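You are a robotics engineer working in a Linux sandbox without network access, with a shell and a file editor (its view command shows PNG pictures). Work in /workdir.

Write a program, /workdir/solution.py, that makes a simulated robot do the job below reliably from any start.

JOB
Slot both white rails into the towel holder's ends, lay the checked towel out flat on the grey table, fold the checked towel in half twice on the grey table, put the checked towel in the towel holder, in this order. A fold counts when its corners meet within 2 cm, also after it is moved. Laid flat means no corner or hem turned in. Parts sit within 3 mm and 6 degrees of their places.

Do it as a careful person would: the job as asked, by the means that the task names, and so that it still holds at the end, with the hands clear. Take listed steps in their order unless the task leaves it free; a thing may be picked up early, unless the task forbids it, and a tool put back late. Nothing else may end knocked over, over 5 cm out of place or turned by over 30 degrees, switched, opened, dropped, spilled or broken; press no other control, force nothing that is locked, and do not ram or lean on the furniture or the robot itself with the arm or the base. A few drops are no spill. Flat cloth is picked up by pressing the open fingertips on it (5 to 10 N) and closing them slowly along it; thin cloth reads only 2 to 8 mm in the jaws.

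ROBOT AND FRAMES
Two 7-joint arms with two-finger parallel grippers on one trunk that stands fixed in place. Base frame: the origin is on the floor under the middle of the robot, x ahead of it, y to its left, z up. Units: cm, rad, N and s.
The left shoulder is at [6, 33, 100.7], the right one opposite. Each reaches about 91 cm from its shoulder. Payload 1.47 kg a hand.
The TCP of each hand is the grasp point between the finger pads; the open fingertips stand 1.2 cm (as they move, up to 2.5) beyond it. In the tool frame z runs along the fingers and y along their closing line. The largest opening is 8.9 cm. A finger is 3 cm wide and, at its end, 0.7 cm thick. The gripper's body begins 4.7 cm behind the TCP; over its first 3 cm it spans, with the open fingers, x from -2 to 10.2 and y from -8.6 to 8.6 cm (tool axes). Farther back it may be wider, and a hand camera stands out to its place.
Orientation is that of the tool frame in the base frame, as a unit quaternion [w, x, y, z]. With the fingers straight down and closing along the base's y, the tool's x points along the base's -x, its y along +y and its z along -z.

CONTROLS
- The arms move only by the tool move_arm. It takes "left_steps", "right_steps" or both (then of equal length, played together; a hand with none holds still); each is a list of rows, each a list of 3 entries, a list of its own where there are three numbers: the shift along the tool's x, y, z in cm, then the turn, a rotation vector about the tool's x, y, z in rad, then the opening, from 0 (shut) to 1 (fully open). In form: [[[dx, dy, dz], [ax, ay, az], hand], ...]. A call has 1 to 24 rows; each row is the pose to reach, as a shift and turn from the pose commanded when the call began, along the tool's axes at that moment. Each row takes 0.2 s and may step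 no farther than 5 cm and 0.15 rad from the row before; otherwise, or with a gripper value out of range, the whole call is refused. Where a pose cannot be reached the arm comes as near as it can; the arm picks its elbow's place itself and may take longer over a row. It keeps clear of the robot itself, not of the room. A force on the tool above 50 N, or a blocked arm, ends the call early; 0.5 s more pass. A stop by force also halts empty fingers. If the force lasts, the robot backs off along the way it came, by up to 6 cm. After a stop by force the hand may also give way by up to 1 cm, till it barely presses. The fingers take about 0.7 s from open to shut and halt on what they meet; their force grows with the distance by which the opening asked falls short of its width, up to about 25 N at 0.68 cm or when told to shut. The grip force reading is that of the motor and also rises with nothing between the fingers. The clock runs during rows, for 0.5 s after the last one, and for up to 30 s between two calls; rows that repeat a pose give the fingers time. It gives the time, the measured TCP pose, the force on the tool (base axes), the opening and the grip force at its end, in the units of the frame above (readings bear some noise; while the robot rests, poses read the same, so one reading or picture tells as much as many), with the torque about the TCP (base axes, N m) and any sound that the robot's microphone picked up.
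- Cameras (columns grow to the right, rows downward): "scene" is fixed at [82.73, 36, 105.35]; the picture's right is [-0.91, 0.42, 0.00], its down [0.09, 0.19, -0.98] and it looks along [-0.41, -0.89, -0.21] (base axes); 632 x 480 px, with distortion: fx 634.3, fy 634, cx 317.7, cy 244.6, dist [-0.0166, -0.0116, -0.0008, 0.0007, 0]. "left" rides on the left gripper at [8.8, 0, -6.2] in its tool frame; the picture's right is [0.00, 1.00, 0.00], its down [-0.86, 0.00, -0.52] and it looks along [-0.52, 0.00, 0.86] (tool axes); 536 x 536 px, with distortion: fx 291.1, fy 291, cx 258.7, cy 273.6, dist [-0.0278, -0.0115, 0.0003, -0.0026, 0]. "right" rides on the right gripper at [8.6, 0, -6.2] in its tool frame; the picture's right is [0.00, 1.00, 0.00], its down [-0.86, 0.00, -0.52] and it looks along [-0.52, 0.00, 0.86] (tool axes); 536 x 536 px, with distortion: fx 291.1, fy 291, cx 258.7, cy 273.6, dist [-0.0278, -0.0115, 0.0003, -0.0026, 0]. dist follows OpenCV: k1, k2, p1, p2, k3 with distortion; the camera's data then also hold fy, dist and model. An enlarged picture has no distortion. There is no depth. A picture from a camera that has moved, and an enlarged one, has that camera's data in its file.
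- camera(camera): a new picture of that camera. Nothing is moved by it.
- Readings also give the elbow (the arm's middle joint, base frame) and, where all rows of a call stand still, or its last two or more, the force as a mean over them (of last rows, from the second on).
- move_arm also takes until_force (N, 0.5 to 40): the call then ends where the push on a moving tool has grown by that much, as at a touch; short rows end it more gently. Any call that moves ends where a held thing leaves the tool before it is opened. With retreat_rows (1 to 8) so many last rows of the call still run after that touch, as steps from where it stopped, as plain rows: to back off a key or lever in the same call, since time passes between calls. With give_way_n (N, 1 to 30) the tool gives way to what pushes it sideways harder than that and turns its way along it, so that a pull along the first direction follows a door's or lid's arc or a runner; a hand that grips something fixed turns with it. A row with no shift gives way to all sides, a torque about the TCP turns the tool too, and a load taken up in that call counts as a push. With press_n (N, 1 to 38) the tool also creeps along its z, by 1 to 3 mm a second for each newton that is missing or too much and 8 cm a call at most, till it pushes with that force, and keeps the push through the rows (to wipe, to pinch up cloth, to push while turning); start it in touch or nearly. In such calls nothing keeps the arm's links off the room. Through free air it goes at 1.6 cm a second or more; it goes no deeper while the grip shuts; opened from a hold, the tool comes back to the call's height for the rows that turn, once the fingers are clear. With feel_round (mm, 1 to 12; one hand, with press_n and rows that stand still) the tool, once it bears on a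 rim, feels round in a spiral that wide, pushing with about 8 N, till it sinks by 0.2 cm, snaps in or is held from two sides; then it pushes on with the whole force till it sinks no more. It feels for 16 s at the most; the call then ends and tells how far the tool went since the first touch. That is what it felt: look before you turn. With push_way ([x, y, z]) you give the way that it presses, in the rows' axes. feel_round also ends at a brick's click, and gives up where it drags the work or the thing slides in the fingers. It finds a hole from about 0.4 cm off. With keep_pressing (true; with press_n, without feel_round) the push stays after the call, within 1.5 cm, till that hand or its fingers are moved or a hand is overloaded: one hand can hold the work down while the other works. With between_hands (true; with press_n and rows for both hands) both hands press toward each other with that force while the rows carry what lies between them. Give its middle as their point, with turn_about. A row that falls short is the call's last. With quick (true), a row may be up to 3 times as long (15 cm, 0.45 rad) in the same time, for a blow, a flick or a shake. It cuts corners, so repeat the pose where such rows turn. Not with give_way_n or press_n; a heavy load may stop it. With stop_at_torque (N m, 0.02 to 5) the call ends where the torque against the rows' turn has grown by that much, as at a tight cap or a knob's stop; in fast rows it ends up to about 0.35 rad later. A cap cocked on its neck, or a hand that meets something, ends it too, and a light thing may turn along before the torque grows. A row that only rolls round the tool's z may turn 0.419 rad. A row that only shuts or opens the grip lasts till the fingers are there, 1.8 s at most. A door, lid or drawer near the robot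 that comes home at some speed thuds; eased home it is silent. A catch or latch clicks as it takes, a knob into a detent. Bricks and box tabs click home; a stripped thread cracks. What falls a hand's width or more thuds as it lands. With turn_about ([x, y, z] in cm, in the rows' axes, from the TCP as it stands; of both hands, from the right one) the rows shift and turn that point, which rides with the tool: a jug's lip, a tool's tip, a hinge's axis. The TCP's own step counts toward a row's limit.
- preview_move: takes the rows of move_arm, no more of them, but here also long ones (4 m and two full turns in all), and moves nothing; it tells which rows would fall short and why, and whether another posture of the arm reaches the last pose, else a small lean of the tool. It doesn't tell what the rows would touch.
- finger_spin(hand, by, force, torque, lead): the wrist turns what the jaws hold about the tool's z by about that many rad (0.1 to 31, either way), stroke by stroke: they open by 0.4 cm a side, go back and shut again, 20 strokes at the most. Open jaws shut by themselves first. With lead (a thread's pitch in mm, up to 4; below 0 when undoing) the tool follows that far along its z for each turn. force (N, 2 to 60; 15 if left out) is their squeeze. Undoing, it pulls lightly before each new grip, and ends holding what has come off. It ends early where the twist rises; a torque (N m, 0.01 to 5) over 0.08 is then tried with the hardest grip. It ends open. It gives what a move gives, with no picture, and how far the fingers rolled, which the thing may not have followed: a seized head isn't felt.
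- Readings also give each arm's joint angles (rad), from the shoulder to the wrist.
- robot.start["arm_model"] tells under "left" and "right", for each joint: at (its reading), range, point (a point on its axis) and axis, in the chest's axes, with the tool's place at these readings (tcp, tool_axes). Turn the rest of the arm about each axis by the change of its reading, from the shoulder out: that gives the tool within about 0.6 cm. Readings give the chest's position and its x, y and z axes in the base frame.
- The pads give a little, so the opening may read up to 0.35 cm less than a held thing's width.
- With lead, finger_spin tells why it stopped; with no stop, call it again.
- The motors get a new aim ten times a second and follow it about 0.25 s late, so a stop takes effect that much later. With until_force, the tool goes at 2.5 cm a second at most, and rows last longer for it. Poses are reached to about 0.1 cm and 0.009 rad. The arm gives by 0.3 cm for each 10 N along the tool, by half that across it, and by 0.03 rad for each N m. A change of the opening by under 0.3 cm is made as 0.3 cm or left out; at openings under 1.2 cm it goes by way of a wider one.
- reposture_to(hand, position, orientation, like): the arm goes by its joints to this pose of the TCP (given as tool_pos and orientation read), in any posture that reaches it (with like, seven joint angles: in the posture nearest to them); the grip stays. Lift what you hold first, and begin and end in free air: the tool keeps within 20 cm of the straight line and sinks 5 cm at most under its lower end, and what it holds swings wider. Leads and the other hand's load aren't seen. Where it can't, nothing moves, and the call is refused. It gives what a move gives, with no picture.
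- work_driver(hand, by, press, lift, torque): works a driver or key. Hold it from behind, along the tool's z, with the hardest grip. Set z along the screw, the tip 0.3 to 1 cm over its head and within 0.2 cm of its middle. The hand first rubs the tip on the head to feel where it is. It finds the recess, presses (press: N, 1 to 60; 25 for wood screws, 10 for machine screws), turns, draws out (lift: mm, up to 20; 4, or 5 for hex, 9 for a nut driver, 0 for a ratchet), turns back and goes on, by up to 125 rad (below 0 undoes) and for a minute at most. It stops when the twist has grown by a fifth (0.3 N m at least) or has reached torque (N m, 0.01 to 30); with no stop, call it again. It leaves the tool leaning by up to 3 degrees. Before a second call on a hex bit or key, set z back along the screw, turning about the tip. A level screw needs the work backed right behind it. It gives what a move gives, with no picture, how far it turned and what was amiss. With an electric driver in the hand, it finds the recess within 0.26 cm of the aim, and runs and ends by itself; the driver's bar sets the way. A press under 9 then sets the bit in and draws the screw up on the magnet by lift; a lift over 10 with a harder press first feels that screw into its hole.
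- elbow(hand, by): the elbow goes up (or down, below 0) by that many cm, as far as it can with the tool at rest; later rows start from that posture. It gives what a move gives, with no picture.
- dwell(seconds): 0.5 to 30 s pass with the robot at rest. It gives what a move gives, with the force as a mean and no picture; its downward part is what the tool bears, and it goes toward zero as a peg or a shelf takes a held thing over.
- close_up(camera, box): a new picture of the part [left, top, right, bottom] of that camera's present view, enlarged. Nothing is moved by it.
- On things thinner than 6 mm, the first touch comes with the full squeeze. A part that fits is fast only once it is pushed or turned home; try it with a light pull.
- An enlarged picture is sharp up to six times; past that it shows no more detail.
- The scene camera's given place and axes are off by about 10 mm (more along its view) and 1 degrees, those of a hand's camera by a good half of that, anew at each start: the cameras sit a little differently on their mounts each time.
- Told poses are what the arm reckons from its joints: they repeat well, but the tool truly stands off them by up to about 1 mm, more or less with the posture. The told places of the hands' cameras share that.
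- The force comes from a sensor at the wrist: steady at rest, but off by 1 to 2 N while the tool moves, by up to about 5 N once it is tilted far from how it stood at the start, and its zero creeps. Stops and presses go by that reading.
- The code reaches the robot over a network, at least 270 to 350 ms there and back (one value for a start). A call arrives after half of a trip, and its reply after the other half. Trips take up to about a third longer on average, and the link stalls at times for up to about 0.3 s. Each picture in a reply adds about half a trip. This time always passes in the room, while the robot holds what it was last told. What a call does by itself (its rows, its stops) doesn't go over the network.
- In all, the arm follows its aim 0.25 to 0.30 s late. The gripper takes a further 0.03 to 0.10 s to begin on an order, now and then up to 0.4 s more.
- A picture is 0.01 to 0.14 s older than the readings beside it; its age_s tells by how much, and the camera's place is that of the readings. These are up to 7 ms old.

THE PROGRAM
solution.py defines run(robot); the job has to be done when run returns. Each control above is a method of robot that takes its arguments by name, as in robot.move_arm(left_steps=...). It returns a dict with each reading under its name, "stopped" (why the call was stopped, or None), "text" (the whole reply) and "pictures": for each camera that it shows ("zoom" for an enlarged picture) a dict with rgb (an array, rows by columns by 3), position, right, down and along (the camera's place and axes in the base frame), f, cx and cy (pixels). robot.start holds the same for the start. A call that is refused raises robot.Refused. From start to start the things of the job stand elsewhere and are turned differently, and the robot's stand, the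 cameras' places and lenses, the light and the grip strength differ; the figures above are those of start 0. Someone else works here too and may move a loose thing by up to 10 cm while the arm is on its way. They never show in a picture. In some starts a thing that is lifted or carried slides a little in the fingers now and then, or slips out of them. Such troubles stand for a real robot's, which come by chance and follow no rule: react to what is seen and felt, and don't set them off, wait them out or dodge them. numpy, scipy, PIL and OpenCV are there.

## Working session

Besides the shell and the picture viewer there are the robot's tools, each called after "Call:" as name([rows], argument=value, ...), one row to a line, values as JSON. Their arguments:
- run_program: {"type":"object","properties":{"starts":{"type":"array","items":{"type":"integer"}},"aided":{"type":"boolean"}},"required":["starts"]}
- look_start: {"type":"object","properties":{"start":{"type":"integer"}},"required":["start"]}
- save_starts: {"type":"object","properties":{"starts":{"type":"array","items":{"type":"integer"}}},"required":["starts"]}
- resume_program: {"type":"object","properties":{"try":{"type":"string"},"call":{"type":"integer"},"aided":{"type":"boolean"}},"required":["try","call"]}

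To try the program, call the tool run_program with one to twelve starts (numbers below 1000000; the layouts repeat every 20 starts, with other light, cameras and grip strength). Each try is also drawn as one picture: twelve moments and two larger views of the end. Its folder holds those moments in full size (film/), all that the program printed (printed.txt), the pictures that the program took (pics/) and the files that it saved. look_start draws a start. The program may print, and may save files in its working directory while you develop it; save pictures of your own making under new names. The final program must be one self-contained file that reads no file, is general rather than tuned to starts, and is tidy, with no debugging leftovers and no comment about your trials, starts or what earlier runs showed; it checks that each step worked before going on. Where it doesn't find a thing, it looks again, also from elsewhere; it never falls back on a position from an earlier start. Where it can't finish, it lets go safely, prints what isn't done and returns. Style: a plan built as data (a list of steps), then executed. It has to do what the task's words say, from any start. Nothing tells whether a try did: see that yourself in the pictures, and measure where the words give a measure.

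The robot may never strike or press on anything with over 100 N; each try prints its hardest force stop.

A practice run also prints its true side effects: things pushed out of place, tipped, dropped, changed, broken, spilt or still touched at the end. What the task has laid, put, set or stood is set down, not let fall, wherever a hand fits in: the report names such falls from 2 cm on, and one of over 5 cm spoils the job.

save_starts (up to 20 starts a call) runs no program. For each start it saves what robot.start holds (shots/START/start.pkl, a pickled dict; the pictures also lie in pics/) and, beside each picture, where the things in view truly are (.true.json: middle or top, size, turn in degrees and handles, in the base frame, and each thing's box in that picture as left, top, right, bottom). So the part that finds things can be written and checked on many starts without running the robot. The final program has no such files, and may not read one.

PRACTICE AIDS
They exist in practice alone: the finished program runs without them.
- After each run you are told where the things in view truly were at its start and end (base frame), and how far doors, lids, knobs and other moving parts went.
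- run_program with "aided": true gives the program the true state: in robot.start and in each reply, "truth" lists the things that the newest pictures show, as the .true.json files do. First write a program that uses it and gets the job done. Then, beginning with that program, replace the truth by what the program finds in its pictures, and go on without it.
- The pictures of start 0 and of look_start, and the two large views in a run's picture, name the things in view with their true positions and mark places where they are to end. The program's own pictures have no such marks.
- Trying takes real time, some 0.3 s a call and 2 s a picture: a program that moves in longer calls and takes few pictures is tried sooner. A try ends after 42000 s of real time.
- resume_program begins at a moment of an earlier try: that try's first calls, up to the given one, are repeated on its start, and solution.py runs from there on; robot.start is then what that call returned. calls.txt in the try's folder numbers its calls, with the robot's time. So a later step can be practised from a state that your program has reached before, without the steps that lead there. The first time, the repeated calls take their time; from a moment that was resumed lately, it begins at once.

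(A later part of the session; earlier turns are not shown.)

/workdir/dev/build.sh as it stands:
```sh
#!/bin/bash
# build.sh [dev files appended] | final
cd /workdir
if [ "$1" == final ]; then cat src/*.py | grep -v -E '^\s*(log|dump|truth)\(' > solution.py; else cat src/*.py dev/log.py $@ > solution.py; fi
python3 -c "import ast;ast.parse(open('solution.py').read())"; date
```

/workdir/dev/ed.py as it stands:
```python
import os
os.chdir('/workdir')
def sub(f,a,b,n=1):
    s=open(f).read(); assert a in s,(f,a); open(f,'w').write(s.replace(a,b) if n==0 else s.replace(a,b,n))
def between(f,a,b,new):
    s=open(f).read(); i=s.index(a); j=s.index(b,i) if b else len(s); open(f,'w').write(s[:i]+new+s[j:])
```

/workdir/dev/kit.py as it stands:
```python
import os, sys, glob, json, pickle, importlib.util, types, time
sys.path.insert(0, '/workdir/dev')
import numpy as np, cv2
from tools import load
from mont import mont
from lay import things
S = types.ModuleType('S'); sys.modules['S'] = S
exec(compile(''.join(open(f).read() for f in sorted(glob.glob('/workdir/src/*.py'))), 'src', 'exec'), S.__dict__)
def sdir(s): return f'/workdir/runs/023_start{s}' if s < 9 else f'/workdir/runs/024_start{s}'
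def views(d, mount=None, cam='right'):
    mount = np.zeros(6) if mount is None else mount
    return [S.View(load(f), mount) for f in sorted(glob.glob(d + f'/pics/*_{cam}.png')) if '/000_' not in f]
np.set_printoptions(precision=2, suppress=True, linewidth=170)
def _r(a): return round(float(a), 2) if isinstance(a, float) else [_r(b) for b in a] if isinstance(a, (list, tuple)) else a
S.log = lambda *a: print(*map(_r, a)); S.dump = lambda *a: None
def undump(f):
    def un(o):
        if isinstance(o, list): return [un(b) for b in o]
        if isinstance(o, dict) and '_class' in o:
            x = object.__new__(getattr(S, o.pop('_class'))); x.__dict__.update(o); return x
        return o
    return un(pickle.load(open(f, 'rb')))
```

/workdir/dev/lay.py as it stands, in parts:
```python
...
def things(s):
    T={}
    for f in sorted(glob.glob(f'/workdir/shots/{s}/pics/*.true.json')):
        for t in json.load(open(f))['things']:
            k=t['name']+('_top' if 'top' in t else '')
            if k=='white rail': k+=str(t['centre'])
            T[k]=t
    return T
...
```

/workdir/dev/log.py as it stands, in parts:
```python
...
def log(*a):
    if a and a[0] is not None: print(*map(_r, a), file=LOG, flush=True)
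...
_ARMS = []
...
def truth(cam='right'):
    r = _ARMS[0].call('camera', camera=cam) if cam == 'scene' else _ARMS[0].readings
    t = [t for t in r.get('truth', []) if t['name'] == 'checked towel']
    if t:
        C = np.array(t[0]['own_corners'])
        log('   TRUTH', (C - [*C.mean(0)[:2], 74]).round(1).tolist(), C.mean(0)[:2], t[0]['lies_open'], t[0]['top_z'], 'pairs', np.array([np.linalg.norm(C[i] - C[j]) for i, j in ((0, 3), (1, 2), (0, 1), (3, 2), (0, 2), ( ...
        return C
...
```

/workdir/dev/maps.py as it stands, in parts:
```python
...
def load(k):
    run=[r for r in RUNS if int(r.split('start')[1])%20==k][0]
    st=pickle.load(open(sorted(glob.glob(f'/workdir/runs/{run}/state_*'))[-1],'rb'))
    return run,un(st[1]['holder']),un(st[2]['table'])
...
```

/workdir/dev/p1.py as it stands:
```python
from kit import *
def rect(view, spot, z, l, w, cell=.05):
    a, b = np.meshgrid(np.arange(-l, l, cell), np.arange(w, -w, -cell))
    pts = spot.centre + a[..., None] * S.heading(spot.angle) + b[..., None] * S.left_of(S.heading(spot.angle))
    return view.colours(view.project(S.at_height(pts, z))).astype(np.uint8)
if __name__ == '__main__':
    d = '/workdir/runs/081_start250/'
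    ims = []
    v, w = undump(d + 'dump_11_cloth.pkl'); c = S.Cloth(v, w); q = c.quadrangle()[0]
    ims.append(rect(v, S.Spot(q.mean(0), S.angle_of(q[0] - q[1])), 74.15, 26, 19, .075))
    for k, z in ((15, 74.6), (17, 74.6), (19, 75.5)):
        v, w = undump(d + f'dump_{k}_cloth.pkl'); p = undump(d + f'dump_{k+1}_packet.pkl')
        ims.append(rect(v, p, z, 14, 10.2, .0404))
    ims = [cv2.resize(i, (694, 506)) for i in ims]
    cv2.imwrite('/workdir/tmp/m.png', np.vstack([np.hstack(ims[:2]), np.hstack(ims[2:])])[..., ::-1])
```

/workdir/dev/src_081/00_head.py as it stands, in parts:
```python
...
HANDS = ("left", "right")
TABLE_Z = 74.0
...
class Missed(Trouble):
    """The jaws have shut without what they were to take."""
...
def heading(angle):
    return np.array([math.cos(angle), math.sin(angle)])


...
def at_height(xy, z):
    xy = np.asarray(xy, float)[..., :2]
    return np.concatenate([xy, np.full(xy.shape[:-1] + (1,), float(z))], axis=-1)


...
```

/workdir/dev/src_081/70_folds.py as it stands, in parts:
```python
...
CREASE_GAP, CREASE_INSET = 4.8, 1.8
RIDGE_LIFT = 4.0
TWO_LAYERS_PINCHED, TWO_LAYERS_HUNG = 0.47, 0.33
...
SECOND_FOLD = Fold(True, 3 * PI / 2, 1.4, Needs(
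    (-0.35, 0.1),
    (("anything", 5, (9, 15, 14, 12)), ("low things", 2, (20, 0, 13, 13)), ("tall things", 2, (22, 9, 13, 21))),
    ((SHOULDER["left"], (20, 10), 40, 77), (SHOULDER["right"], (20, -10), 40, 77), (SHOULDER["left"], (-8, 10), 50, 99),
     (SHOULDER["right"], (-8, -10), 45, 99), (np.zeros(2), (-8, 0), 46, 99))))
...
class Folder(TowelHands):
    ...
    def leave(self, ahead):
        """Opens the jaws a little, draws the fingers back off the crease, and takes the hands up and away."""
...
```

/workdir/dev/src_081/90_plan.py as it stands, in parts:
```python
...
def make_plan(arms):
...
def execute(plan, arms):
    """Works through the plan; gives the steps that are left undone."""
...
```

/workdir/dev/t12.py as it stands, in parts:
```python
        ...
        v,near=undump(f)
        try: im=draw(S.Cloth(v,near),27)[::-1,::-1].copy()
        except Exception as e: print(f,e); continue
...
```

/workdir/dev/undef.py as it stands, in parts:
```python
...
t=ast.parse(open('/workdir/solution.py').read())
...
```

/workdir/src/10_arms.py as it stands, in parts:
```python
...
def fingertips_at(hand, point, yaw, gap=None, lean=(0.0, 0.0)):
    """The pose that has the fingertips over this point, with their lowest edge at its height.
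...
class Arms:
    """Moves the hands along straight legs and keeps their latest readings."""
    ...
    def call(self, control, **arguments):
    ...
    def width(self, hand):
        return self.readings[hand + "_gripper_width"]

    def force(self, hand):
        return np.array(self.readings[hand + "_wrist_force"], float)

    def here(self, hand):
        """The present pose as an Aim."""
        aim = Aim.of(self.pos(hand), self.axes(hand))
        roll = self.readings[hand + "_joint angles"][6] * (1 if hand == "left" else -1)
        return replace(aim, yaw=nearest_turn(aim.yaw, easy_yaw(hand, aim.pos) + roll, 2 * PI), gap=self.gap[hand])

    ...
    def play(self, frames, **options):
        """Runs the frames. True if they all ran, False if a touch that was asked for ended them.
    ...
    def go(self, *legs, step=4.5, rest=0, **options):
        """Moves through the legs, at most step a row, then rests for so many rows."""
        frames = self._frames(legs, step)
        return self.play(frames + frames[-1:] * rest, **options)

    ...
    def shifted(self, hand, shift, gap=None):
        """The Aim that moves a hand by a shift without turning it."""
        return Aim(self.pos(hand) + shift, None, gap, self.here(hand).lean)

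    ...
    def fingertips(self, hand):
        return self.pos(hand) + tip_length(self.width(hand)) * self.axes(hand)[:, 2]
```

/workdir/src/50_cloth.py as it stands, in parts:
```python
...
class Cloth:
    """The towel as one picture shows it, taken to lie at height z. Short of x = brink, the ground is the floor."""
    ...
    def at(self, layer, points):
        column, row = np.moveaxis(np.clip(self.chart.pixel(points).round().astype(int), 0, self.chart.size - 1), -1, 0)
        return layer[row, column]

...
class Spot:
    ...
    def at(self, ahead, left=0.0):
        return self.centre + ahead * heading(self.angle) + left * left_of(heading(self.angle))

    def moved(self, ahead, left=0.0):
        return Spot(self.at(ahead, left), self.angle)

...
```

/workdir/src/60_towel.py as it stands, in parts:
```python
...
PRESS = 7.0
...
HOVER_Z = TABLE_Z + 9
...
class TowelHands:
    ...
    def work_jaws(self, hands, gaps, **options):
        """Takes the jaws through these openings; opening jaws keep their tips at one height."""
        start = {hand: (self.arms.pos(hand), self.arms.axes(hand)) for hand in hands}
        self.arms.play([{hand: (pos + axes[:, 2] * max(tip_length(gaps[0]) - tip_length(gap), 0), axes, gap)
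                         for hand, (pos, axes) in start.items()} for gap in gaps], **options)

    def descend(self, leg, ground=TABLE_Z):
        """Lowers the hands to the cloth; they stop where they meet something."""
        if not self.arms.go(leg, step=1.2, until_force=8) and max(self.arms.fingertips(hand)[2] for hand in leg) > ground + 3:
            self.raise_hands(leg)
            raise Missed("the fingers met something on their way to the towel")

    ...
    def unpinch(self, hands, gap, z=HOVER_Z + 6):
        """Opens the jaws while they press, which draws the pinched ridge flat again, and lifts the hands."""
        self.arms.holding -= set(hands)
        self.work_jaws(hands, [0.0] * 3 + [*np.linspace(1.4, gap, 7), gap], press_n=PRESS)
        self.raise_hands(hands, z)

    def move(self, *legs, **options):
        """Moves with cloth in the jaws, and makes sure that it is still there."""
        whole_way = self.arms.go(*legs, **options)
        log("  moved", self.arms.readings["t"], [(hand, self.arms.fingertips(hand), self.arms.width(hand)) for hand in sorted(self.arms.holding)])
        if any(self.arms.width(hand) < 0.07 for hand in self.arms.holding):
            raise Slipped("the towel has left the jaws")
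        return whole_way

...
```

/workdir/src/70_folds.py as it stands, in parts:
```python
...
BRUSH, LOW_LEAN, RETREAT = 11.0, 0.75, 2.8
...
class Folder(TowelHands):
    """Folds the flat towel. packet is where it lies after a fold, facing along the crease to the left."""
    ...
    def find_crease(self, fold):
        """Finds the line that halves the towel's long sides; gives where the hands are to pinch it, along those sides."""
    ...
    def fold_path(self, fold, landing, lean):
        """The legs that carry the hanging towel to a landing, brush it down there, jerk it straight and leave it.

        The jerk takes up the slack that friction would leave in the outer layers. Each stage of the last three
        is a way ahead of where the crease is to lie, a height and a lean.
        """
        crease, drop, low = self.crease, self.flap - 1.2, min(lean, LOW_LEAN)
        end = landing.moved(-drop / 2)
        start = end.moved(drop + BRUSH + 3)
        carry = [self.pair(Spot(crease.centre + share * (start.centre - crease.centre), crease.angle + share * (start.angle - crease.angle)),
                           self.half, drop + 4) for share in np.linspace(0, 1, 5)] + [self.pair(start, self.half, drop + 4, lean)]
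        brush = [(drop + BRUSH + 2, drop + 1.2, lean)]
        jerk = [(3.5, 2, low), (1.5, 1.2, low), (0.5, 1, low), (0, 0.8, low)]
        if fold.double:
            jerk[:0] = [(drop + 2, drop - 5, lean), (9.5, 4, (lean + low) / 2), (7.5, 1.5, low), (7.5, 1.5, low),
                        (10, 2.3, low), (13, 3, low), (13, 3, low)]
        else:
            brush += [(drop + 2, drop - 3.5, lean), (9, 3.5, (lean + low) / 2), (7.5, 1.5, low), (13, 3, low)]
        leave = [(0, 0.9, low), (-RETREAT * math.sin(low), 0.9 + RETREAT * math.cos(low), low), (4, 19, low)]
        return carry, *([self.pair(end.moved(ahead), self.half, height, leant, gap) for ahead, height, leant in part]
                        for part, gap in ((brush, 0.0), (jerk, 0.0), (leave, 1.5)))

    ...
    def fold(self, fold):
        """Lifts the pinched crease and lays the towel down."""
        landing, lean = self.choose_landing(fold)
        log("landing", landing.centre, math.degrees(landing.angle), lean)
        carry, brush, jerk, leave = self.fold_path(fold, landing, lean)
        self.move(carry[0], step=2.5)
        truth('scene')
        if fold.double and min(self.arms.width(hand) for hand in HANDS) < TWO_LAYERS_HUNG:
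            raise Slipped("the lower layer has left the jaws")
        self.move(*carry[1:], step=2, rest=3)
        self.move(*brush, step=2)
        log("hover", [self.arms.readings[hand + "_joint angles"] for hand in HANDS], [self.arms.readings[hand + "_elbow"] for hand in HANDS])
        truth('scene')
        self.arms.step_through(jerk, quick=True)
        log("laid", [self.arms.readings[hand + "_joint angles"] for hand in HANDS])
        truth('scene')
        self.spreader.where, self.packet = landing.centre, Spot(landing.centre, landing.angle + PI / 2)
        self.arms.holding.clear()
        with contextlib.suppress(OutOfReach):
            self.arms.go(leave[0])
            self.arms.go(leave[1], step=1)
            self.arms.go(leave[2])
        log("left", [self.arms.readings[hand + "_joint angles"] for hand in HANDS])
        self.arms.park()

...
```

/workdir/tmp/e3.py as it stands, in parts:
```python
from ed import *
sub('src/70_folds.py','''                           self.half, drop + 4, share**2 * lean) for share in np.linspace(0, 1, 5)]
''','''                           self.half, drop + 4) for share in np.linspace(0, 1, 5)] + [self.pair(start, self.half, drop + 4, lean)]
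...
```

```bash
cd /workdir; PYTHONPATH=dev python3 - <<'EOF'
from ed import *
f='src/70_folds.py'
sub(f,'leave = [(0, 0.9, low), (-RETREAT * math.sin(low), 0.9 + RETREAT * math.cos(low), low), (4, 19, low)]','leave = [(-RETREAT * math.sin(low), 0.35 + RETREAT * math.cos(low), low), (4, 19, low)]')
sub(f,'''        with contextlib.suppress(OutOfReach):
            self.arms.go(leave[0])
            self.arms.go(leave[1], step=1)
            self.arms.go(leave[2])
''','''        self.arms.go({hand: self.arms.shifted(hand, 0, 1.5) for hand in HANDS})
        with contextlib.suppress(OutOfReach):
            self.arms.go(leave[0], step=1)
            self.arms.go(leave[1])
''')
for g in ('dev/t12.py','dev/p1.py'):
    s=open(g).read().replace('S.Cloth(v,near)','S.Cloth(v,near,0)').replace('S.Cloth(v, w)','S.Cloth(v, w, 0)'); open(g,'w').write(s)
EOF
cat dev/lay.py; cd dev; python3 - <<'EOF'
from lay import things
for s in range(20):
    T=things(s); print(s, {k:(v.get('centre') if isinstance(v,dict) else v) for k,v in T.items() if 'holder' in k} if isinstance(T,dict) else [t for t in T if 'holder' in t['name']][:1])
EOF
python3 - <<'EOF'
import json,glob
d=json.load(open(glob.glob('/workdir/shots/3/pics/*scene.true.json')[0]))
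print([t for t in (d if isinstance(d,list) else d['things']) if 'checked' in t['name']])
EOF
```

```text
import json,glob,numpy as np,cv2,math
def things(s):
    T={}
    for f in sorted(glob.glob(f'/workdir/shots/{s}/pics/*.true.json')):
        for t in json.load(open(f))['things']:
            k=t['name']+('_top' if 'top' in t else '')
            if k=='white rail': k+=str(t['centre'])
            T[k]=t
    return T
def rect(c,sz,yaw):
    a=math.radians(yaw); R=np.array([[math.cos(a),-math.sin(a)],[math.sin(a),math.cos(a)]])
    return np.array(c[:2])+np.array([[1,1],[1,-1],[-1,-1],[-1,1]])*np.array(sz[:2])/2@R.T
if __name__=='__main__':
    ims=[]
    for s in range(20):
        T=things(s); im=np.full((230,340,3),255,np.uint8)
        px=lambda P:np.int32(np.stack([(70-np.atleast_2d(P)[:,1])*2,(115-np.atleast_2d(P)[:,0])*2],-1))
        for k,t in T.items():
            if 'size' in t: cv2.polylines(im,[px(rect(t.get('centre',t.get('top')),t['size'],t['yaw']))],True,(0,0,0) if 'table' in k else (0,80,160) if 'holder' in k else (200,100,0),1)
            elif 'corners' in t: cv2.polylines(im,[px(np.array(t['corners']))],True,(0,200,200),1)
        for y in (33,-33): cv2.circle(im,tuple(px([6,y])[0].tolist()),3,(0,0,255),-1); cv2.circle(im,tuple(px([6,y])[0].tolist()),144,(200,200,255),1)
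        cv2.putText(im,str(s),(3,14),0,.5,(0,0,255)); ims.append(im)
        print(s,[ (k,t.get('centre',t.get('top')),t.get('yaw')) for k,t in T.items() if 'rail' not in k and 'shirt' not in k and k!='towel holder_top'])
    cv2.imwrite('/workdir/tmp/m.png',np.vstack([np.hstack(ims[r:r+4]) for r in range(0,20,4)]))
0 {'towel holder': [51.0, -52.3, 76.5]}
1 {'towel holder': [42.1, -55.4, 76.5], 'towel holder_top': None}
2 {'towel holder': [44.4, -49.7, 76.5], 'towel holder_top': None}
3 {'towel holder': [49.5, -47.7, 76.5], 'towel holder_top': None}
4 {'towel holder': [43.1, -46.6, 76.5], 'towel holder_top': None}
5 {'towel holder': [48.4, -42.4, 76.5], 'towel holder_top': None}
6 {'towel holder': [47.6, -45.7, 76.5], 'towel holder_top': None}
7 {'towel holder': [59.2, -48.1, 76.5], 'towel holder_top': None}
8 {'towel holder': [55.4, -29.6, 76.5], 'towel holder_top': None}
9 {'towel holder': [41.6, -49.0, 76.5], 'towel holder_top': None}
10 {'towel holder': [56.8, -55.3, 76.5], 'towel holder_top': None}
11 {'towel holder': [55.1, -57.5, 76.5], 'towel holder_top': None}
12 {'towel holder': [48.4, -33.4, 76.5], 'towel holder_top': None}
13 {'towel holder': [47.0, -60.3, 76.5]}
14 {'towel holder': [48.7, -38.6, 76.5], 'towel holder_top': None}
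15 {'towel holder': [56.2, -51.6, 76.5], 'towel holder_top': None}
16 {'towel holder': [44.7, -53.3, 76.5], 'towel holder_top': None}
17 {'towel holder': [52.0, -41.1, 76.5], 'towel holder_top': None}
18 {'towel holder': [50.9, -49.9, 76.5], 'towel holder_top': None}
19 {'towel holder': [47.1, -39.7, 76.5], 'towel holder_top': None}
[{'name': 'checked towel', 'centre': [46.0, -10.2, 76.3], 'corners': [[42.2, -2.1, 74.5], [35.1, -16.4, 74.3], [56.9, -13.4, 78.8], [59.2, -1.7, 74.1]], 'top_z': 80.1, 'own_corners': [[36.2, -11.8, 74.1], [42.9, -19.6, 74.9], [59.2, -1.7, 74.1], [40.2, -13.6, 78.7]], 'lies_open': 0.18, 'box': [279, 347, 463, 491]}]
```

```bash
cd /workdir; cat > dev/h24.py <<'EOF'
_HOLDERS = np.array([[51.0,-52.3],[42.1,-55.4],[44.4,-49.7],[49.5,-47.7],[43.1,-46.6],[48.4,-42.4],[47.6,-45.7],[59.2,-48.1],[55.4,-29.6],[41.6,-49.0],[56.8,-55.3],[55.1,-57.5],[48.4,-33.4],[47.0,-60.3],[48.7,-38.6],[56.2,-51.6],[44.7,-53.3],[52.0,-41.1],[50.9,-49.9],[47.1,-39.7]])
# right: inset, pressed gaps, rise; left: inset, pressed gaps, press, rise
VARIANTS = [((1.0, [4.8, 0], 0), (1.8, [6.2, 5.0, 3.8, 2.7], 10, 0.45)),
            ((0.6, [4.8, 0], 0), (3.0, [4.8, 3.6, 2.4, 1.3, 0], 7, 0)),
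            ((1.0, [4.8, 1.4], 0.3), (1.2, [4.8, 3.6, 2.4, 1.4], 7, 0.3))]
_V = [0]
def draw_in(self, C0, tag):
    C = truth('scene')
    if C is None or C0 is None: return C
    n = heading(self.crease.angle); side = (C0[:, :2] - self.crease.centre) @ n
    order = sorted(range(4), key=lambda k: (side[k] > 0, -C0[k, 2]))
    d = -np.sign(side) * ((C - C0)[:, :2] @ n)
    log('DRAW', tag, 'ids', order, 'near T,L far T,L', d[order], 'reach', abs((C[:, :2] - self.crease.centre) @ n)[order], [self.arms.width(h) for h in HANDS])
    return C
def staged(self, hand, point, yaw, gaps, press, rise, C0):
    arms = self.arms
    over = lambda z: {hand: fingertips_at(hand, at_height(point, z), yaw, gaps[0])}
    arms.go(over(HOVER_Z), rest=1)
    self.descend(over(TABLE_Z + 0.4))
    if hand == 'left':
        self.work_jaws([hand], [gaps[0]] * 3, press_n=press); arms.call('camera', camera='left')
    for a, b in zip(gaps, gaps[1:]):
        rows = [a, *np.linspace(a, 1.4, 6), 0.0] if a - b > 4 else [a, 0.0] if b == 0 else [a, *np.linspace(a, b, round((a - b) / 0.6) + 1), b]
        self.work_jaws([hand], rows, press_n=press)
        draw_in(self, C0, f'{hand} {b}')
        if hand == 'left': arms.call('camera', camera='left')
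    if rise:
        pos, axes = arms.pos(hand) + [0, 0, rise], arms.axes(hand)
        arms.play([{hand: (pos, axes, g)} for g in [gaps[-1], *np.arange(gaps[-1] - 0.6, 1.3, -0.6), 0.0]])
        draw_in(self, C0, f'{hand} shut')
        if hand == 'left': arms.call('camera', camera='left')
    log('pinch', [(hand, arms.fingertips(hand), arms.width(hand), arms.force(hand)[2], arms.here(hand).lean)])
def pinch_double(self):
    arms = self.arms
    places = self.find_crease(SECOND_FOLD)
    (ri, rg, rr), (li, lg, lp, lr) = VARIANTS[_V[0] % 3]
    log('VARIANT', _V[0] % 3); _V[0] += 1
    full = self.half + CREASE_INSET
    self.half = full - (ri + li) / 2
    self.crease = self.crease.moved(0, (ri - li) / 2)
    point, yaw = self.crease.at(0, -self.half), places['right'][1]
    C0 = truth('scene')
    staged(self, 'right', point, yaw, rg, PRESS, rr, C0)
    arms.holding.add('right')
    span = 2 * full - 3.6 - 3
    lifted = self.crease.at(0, span - math.sqrt(span**2 - RIDGE_LIFT**2) - self.half)
    self.move({"right": fingertips_at("right", at_height(lifted, TABLE_Z + 0.3 + RIDGE_LIFT), yaw, 0.0)}, step=1.4)
    C0 = draw_in(self, C0, 'lifted')
    if arms.width("right") > TWO_LAYERS_HUNG:
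        for k in range(3):
            staged(self, 'left', self.crease.at(0, self.half), yaw, lg, lp, lr, C0)
            if 0.43 < arms.width('left') < 1.0:
                arms.holding.add('left'); return
            self.unpinch(['left'], min(lg[0], 4.8), HOVER_Z)
            draw_in(self, C0, 'undone')
            _, lg, lp, lr = VARIANTS[(_V[0] + k) % 3][1]
    self.move({"right": fingertips_at("right", at_height(point, TABLE_Z + 0.4), yaw, 0.0)}, step=1.4)
    self.unpinch(["right"], CREASE_GAP)
    raise Missed("the jaws do not catch the lower layer")
Folder.pinch_double = pinch_double
_begin = begin
def begin(step):
    if _ARMS[0].readings['t'] > CAP and ('a corner' in step.name or 'rail' in step.name or 'flat' in step.name): raise SystemError('time')
    _begin(step)
CAP = 560
def run(robot):
    h = [t for t in robot.start['truth'] if t['name'] == 'towel holder' and 'centre' in t]
    if h: _V[0] = int(np.linalg.norm(_HOLDERS - h[0]['centre'][:2], axis=1).argmin())
    arms = Arms(robot)
    try: print([s.name for s in execute(make_plan(arms), arms)])
    except SystemError: print('time cap')
EOF
bash dev/build.sh dev/h24.py; python3 dev/undef.py; sed -n 60,100p dev/mock.py; cd dev; python3 mock.py $(cat all.txt) 2>&1 | tail -45 | cut -c1-200
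```

```text
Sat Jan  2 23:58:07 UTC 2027
undefined set()
unused {'restore', 'peek'}
unknown attrs set()
    do('corner',lambda:sp.pinch_corner('left',lambda:[corner(lane.at(5,8),-2.5)],''))
    sp.glance=lambda p,h:types.SimpleNamespace(tip_toward=lambda w:corner(p-[0,3],1.2),corners=lambda:[corner(p+[-2,5],3.1)])
    do('diagonal',sp.take_diagonal)
    old=sp.lay_flaps
    def lf(s): old(s); rb.span=26
    sp.lay_flaps=lf
    do('hem',sp.take_hem); do('back',sp.lay_back)
    do('drag',lambda:sp.drag(lane.moved(15),12.5,-8))
    do('relay',lambda:sp.relay(Fake(lane.moved(sp.farthest(12.5,73)-29),46.5,33.2))); do('smooth',lambda:sp.drag(S.Spot(sp.where,lane.angle).moved(22),14,max(4,-lane.locate(sp.where)[0]))); print('   lies at',np.round(lane.locate(sp.where),1),end='')
    sp.cloth=Fake(S.Spot(sp.where,lane.angle),46.5,33.2); arms.go(S.PARKED)
    do('pinch1',fo.pinch_single); do('fold1',lambda:fo.fold(S.FIRST_FOLD)); print('  L1',fo.packet.centre,round(math.degrees(fo.packet.angle))-90,end='')
    sp.cloth=Fake(fo.packet,33.2,23.2); arms.go(S.PARKED)
    do('pinch2',fo.pinch_double); do('fold2',lambda:fo.fold(S.SECOND_FOLD)); print('  L2',fo.packet.centre,round(math.degrees(fo.packet.angle))-90)
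    sp.cloth=Fake(fo.packet,23.2,16.6); arms.go(S.PARKED)
    fo.check=lambda o:None; start=fo.packet; do('line',so.line_up); r=so.route; print('   route',round(math.degrees(r.home.angle)),round(r.bend,2),r.gate().centre,'cost',round(so.route_cost(r),1),'room',sp.table.room(S.packet_border(r.gate())).min()); do('scoop',so.scoop); do('tow',so.tow); PLOTS.append((run,work.holder,sp.table,lane,start,r)); arms.holding={'left'}; do('put',sp.put_down); do('park',lambda:S.clear_away(arms))

import maps
ims=[]
for run,holder,table,lane,start,r in PLOTS:
    im=maps.base(int(run.split('start')[1])%20,table,holder)
    maps.poly(im,S.rectangle(lane.centre,lane.angle,47.5,33.3),(0,160,0)); maps.poly(im,S.packet_border(start),(255,0,255)); maps.poly(im,S.packet_border(r.gate()),(255,0,0))
    cv2.polylines(im,[maps.px([r.gate().at(-7.4)]+[s.centre for s,_,_ in r.tow()])],False,(0,0,255),1); ims.append(im)
while len(ims)%5: ims.append(ims[0]*0)
cv2.imwrite('/workdir/tmp/m.png',np.vstack([np.hstack(ims[i:i+5]) for i in range(0,len(ims),5)]))
059_start200 lane [ 58.   -10.17] 4 edge 29.0
   lies at [0. 0.]Traceback (most recent call last):
  File "/workdir/dev/mock.py", line 70, in <module>
    do('pinch1',fo.pinch_single); do('fold1',lambda:fo.fold(S.FIRST_FOLD)); print('  L1',fo.packet.centre,round(math.degrees(fo.packet.angle))-90,end='')
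                                  ~~^^^^^^^^^^^^^^^^^^^^^^^^^^^^^^^^^^^^^^
  File "/workdir/dev/mock.py", line 58, in do
    t=rb.t; f()
            ~^^
  File "/workdir/dev/mock.py", line 70, in <lambda>
    do('pinch1',fo.pinch_single); do('fold1',lambda:fo.fold(S.FIRST_FOLD)); print('  L1',fo.packet.centre,round(math.degrees(fo.packet.angle))-90,end='')
                                                    ~~~~~~~^^^^^^^^^^^^^^
  File "src", line 1875, in fold
KeyError: 'left_elbow'
```

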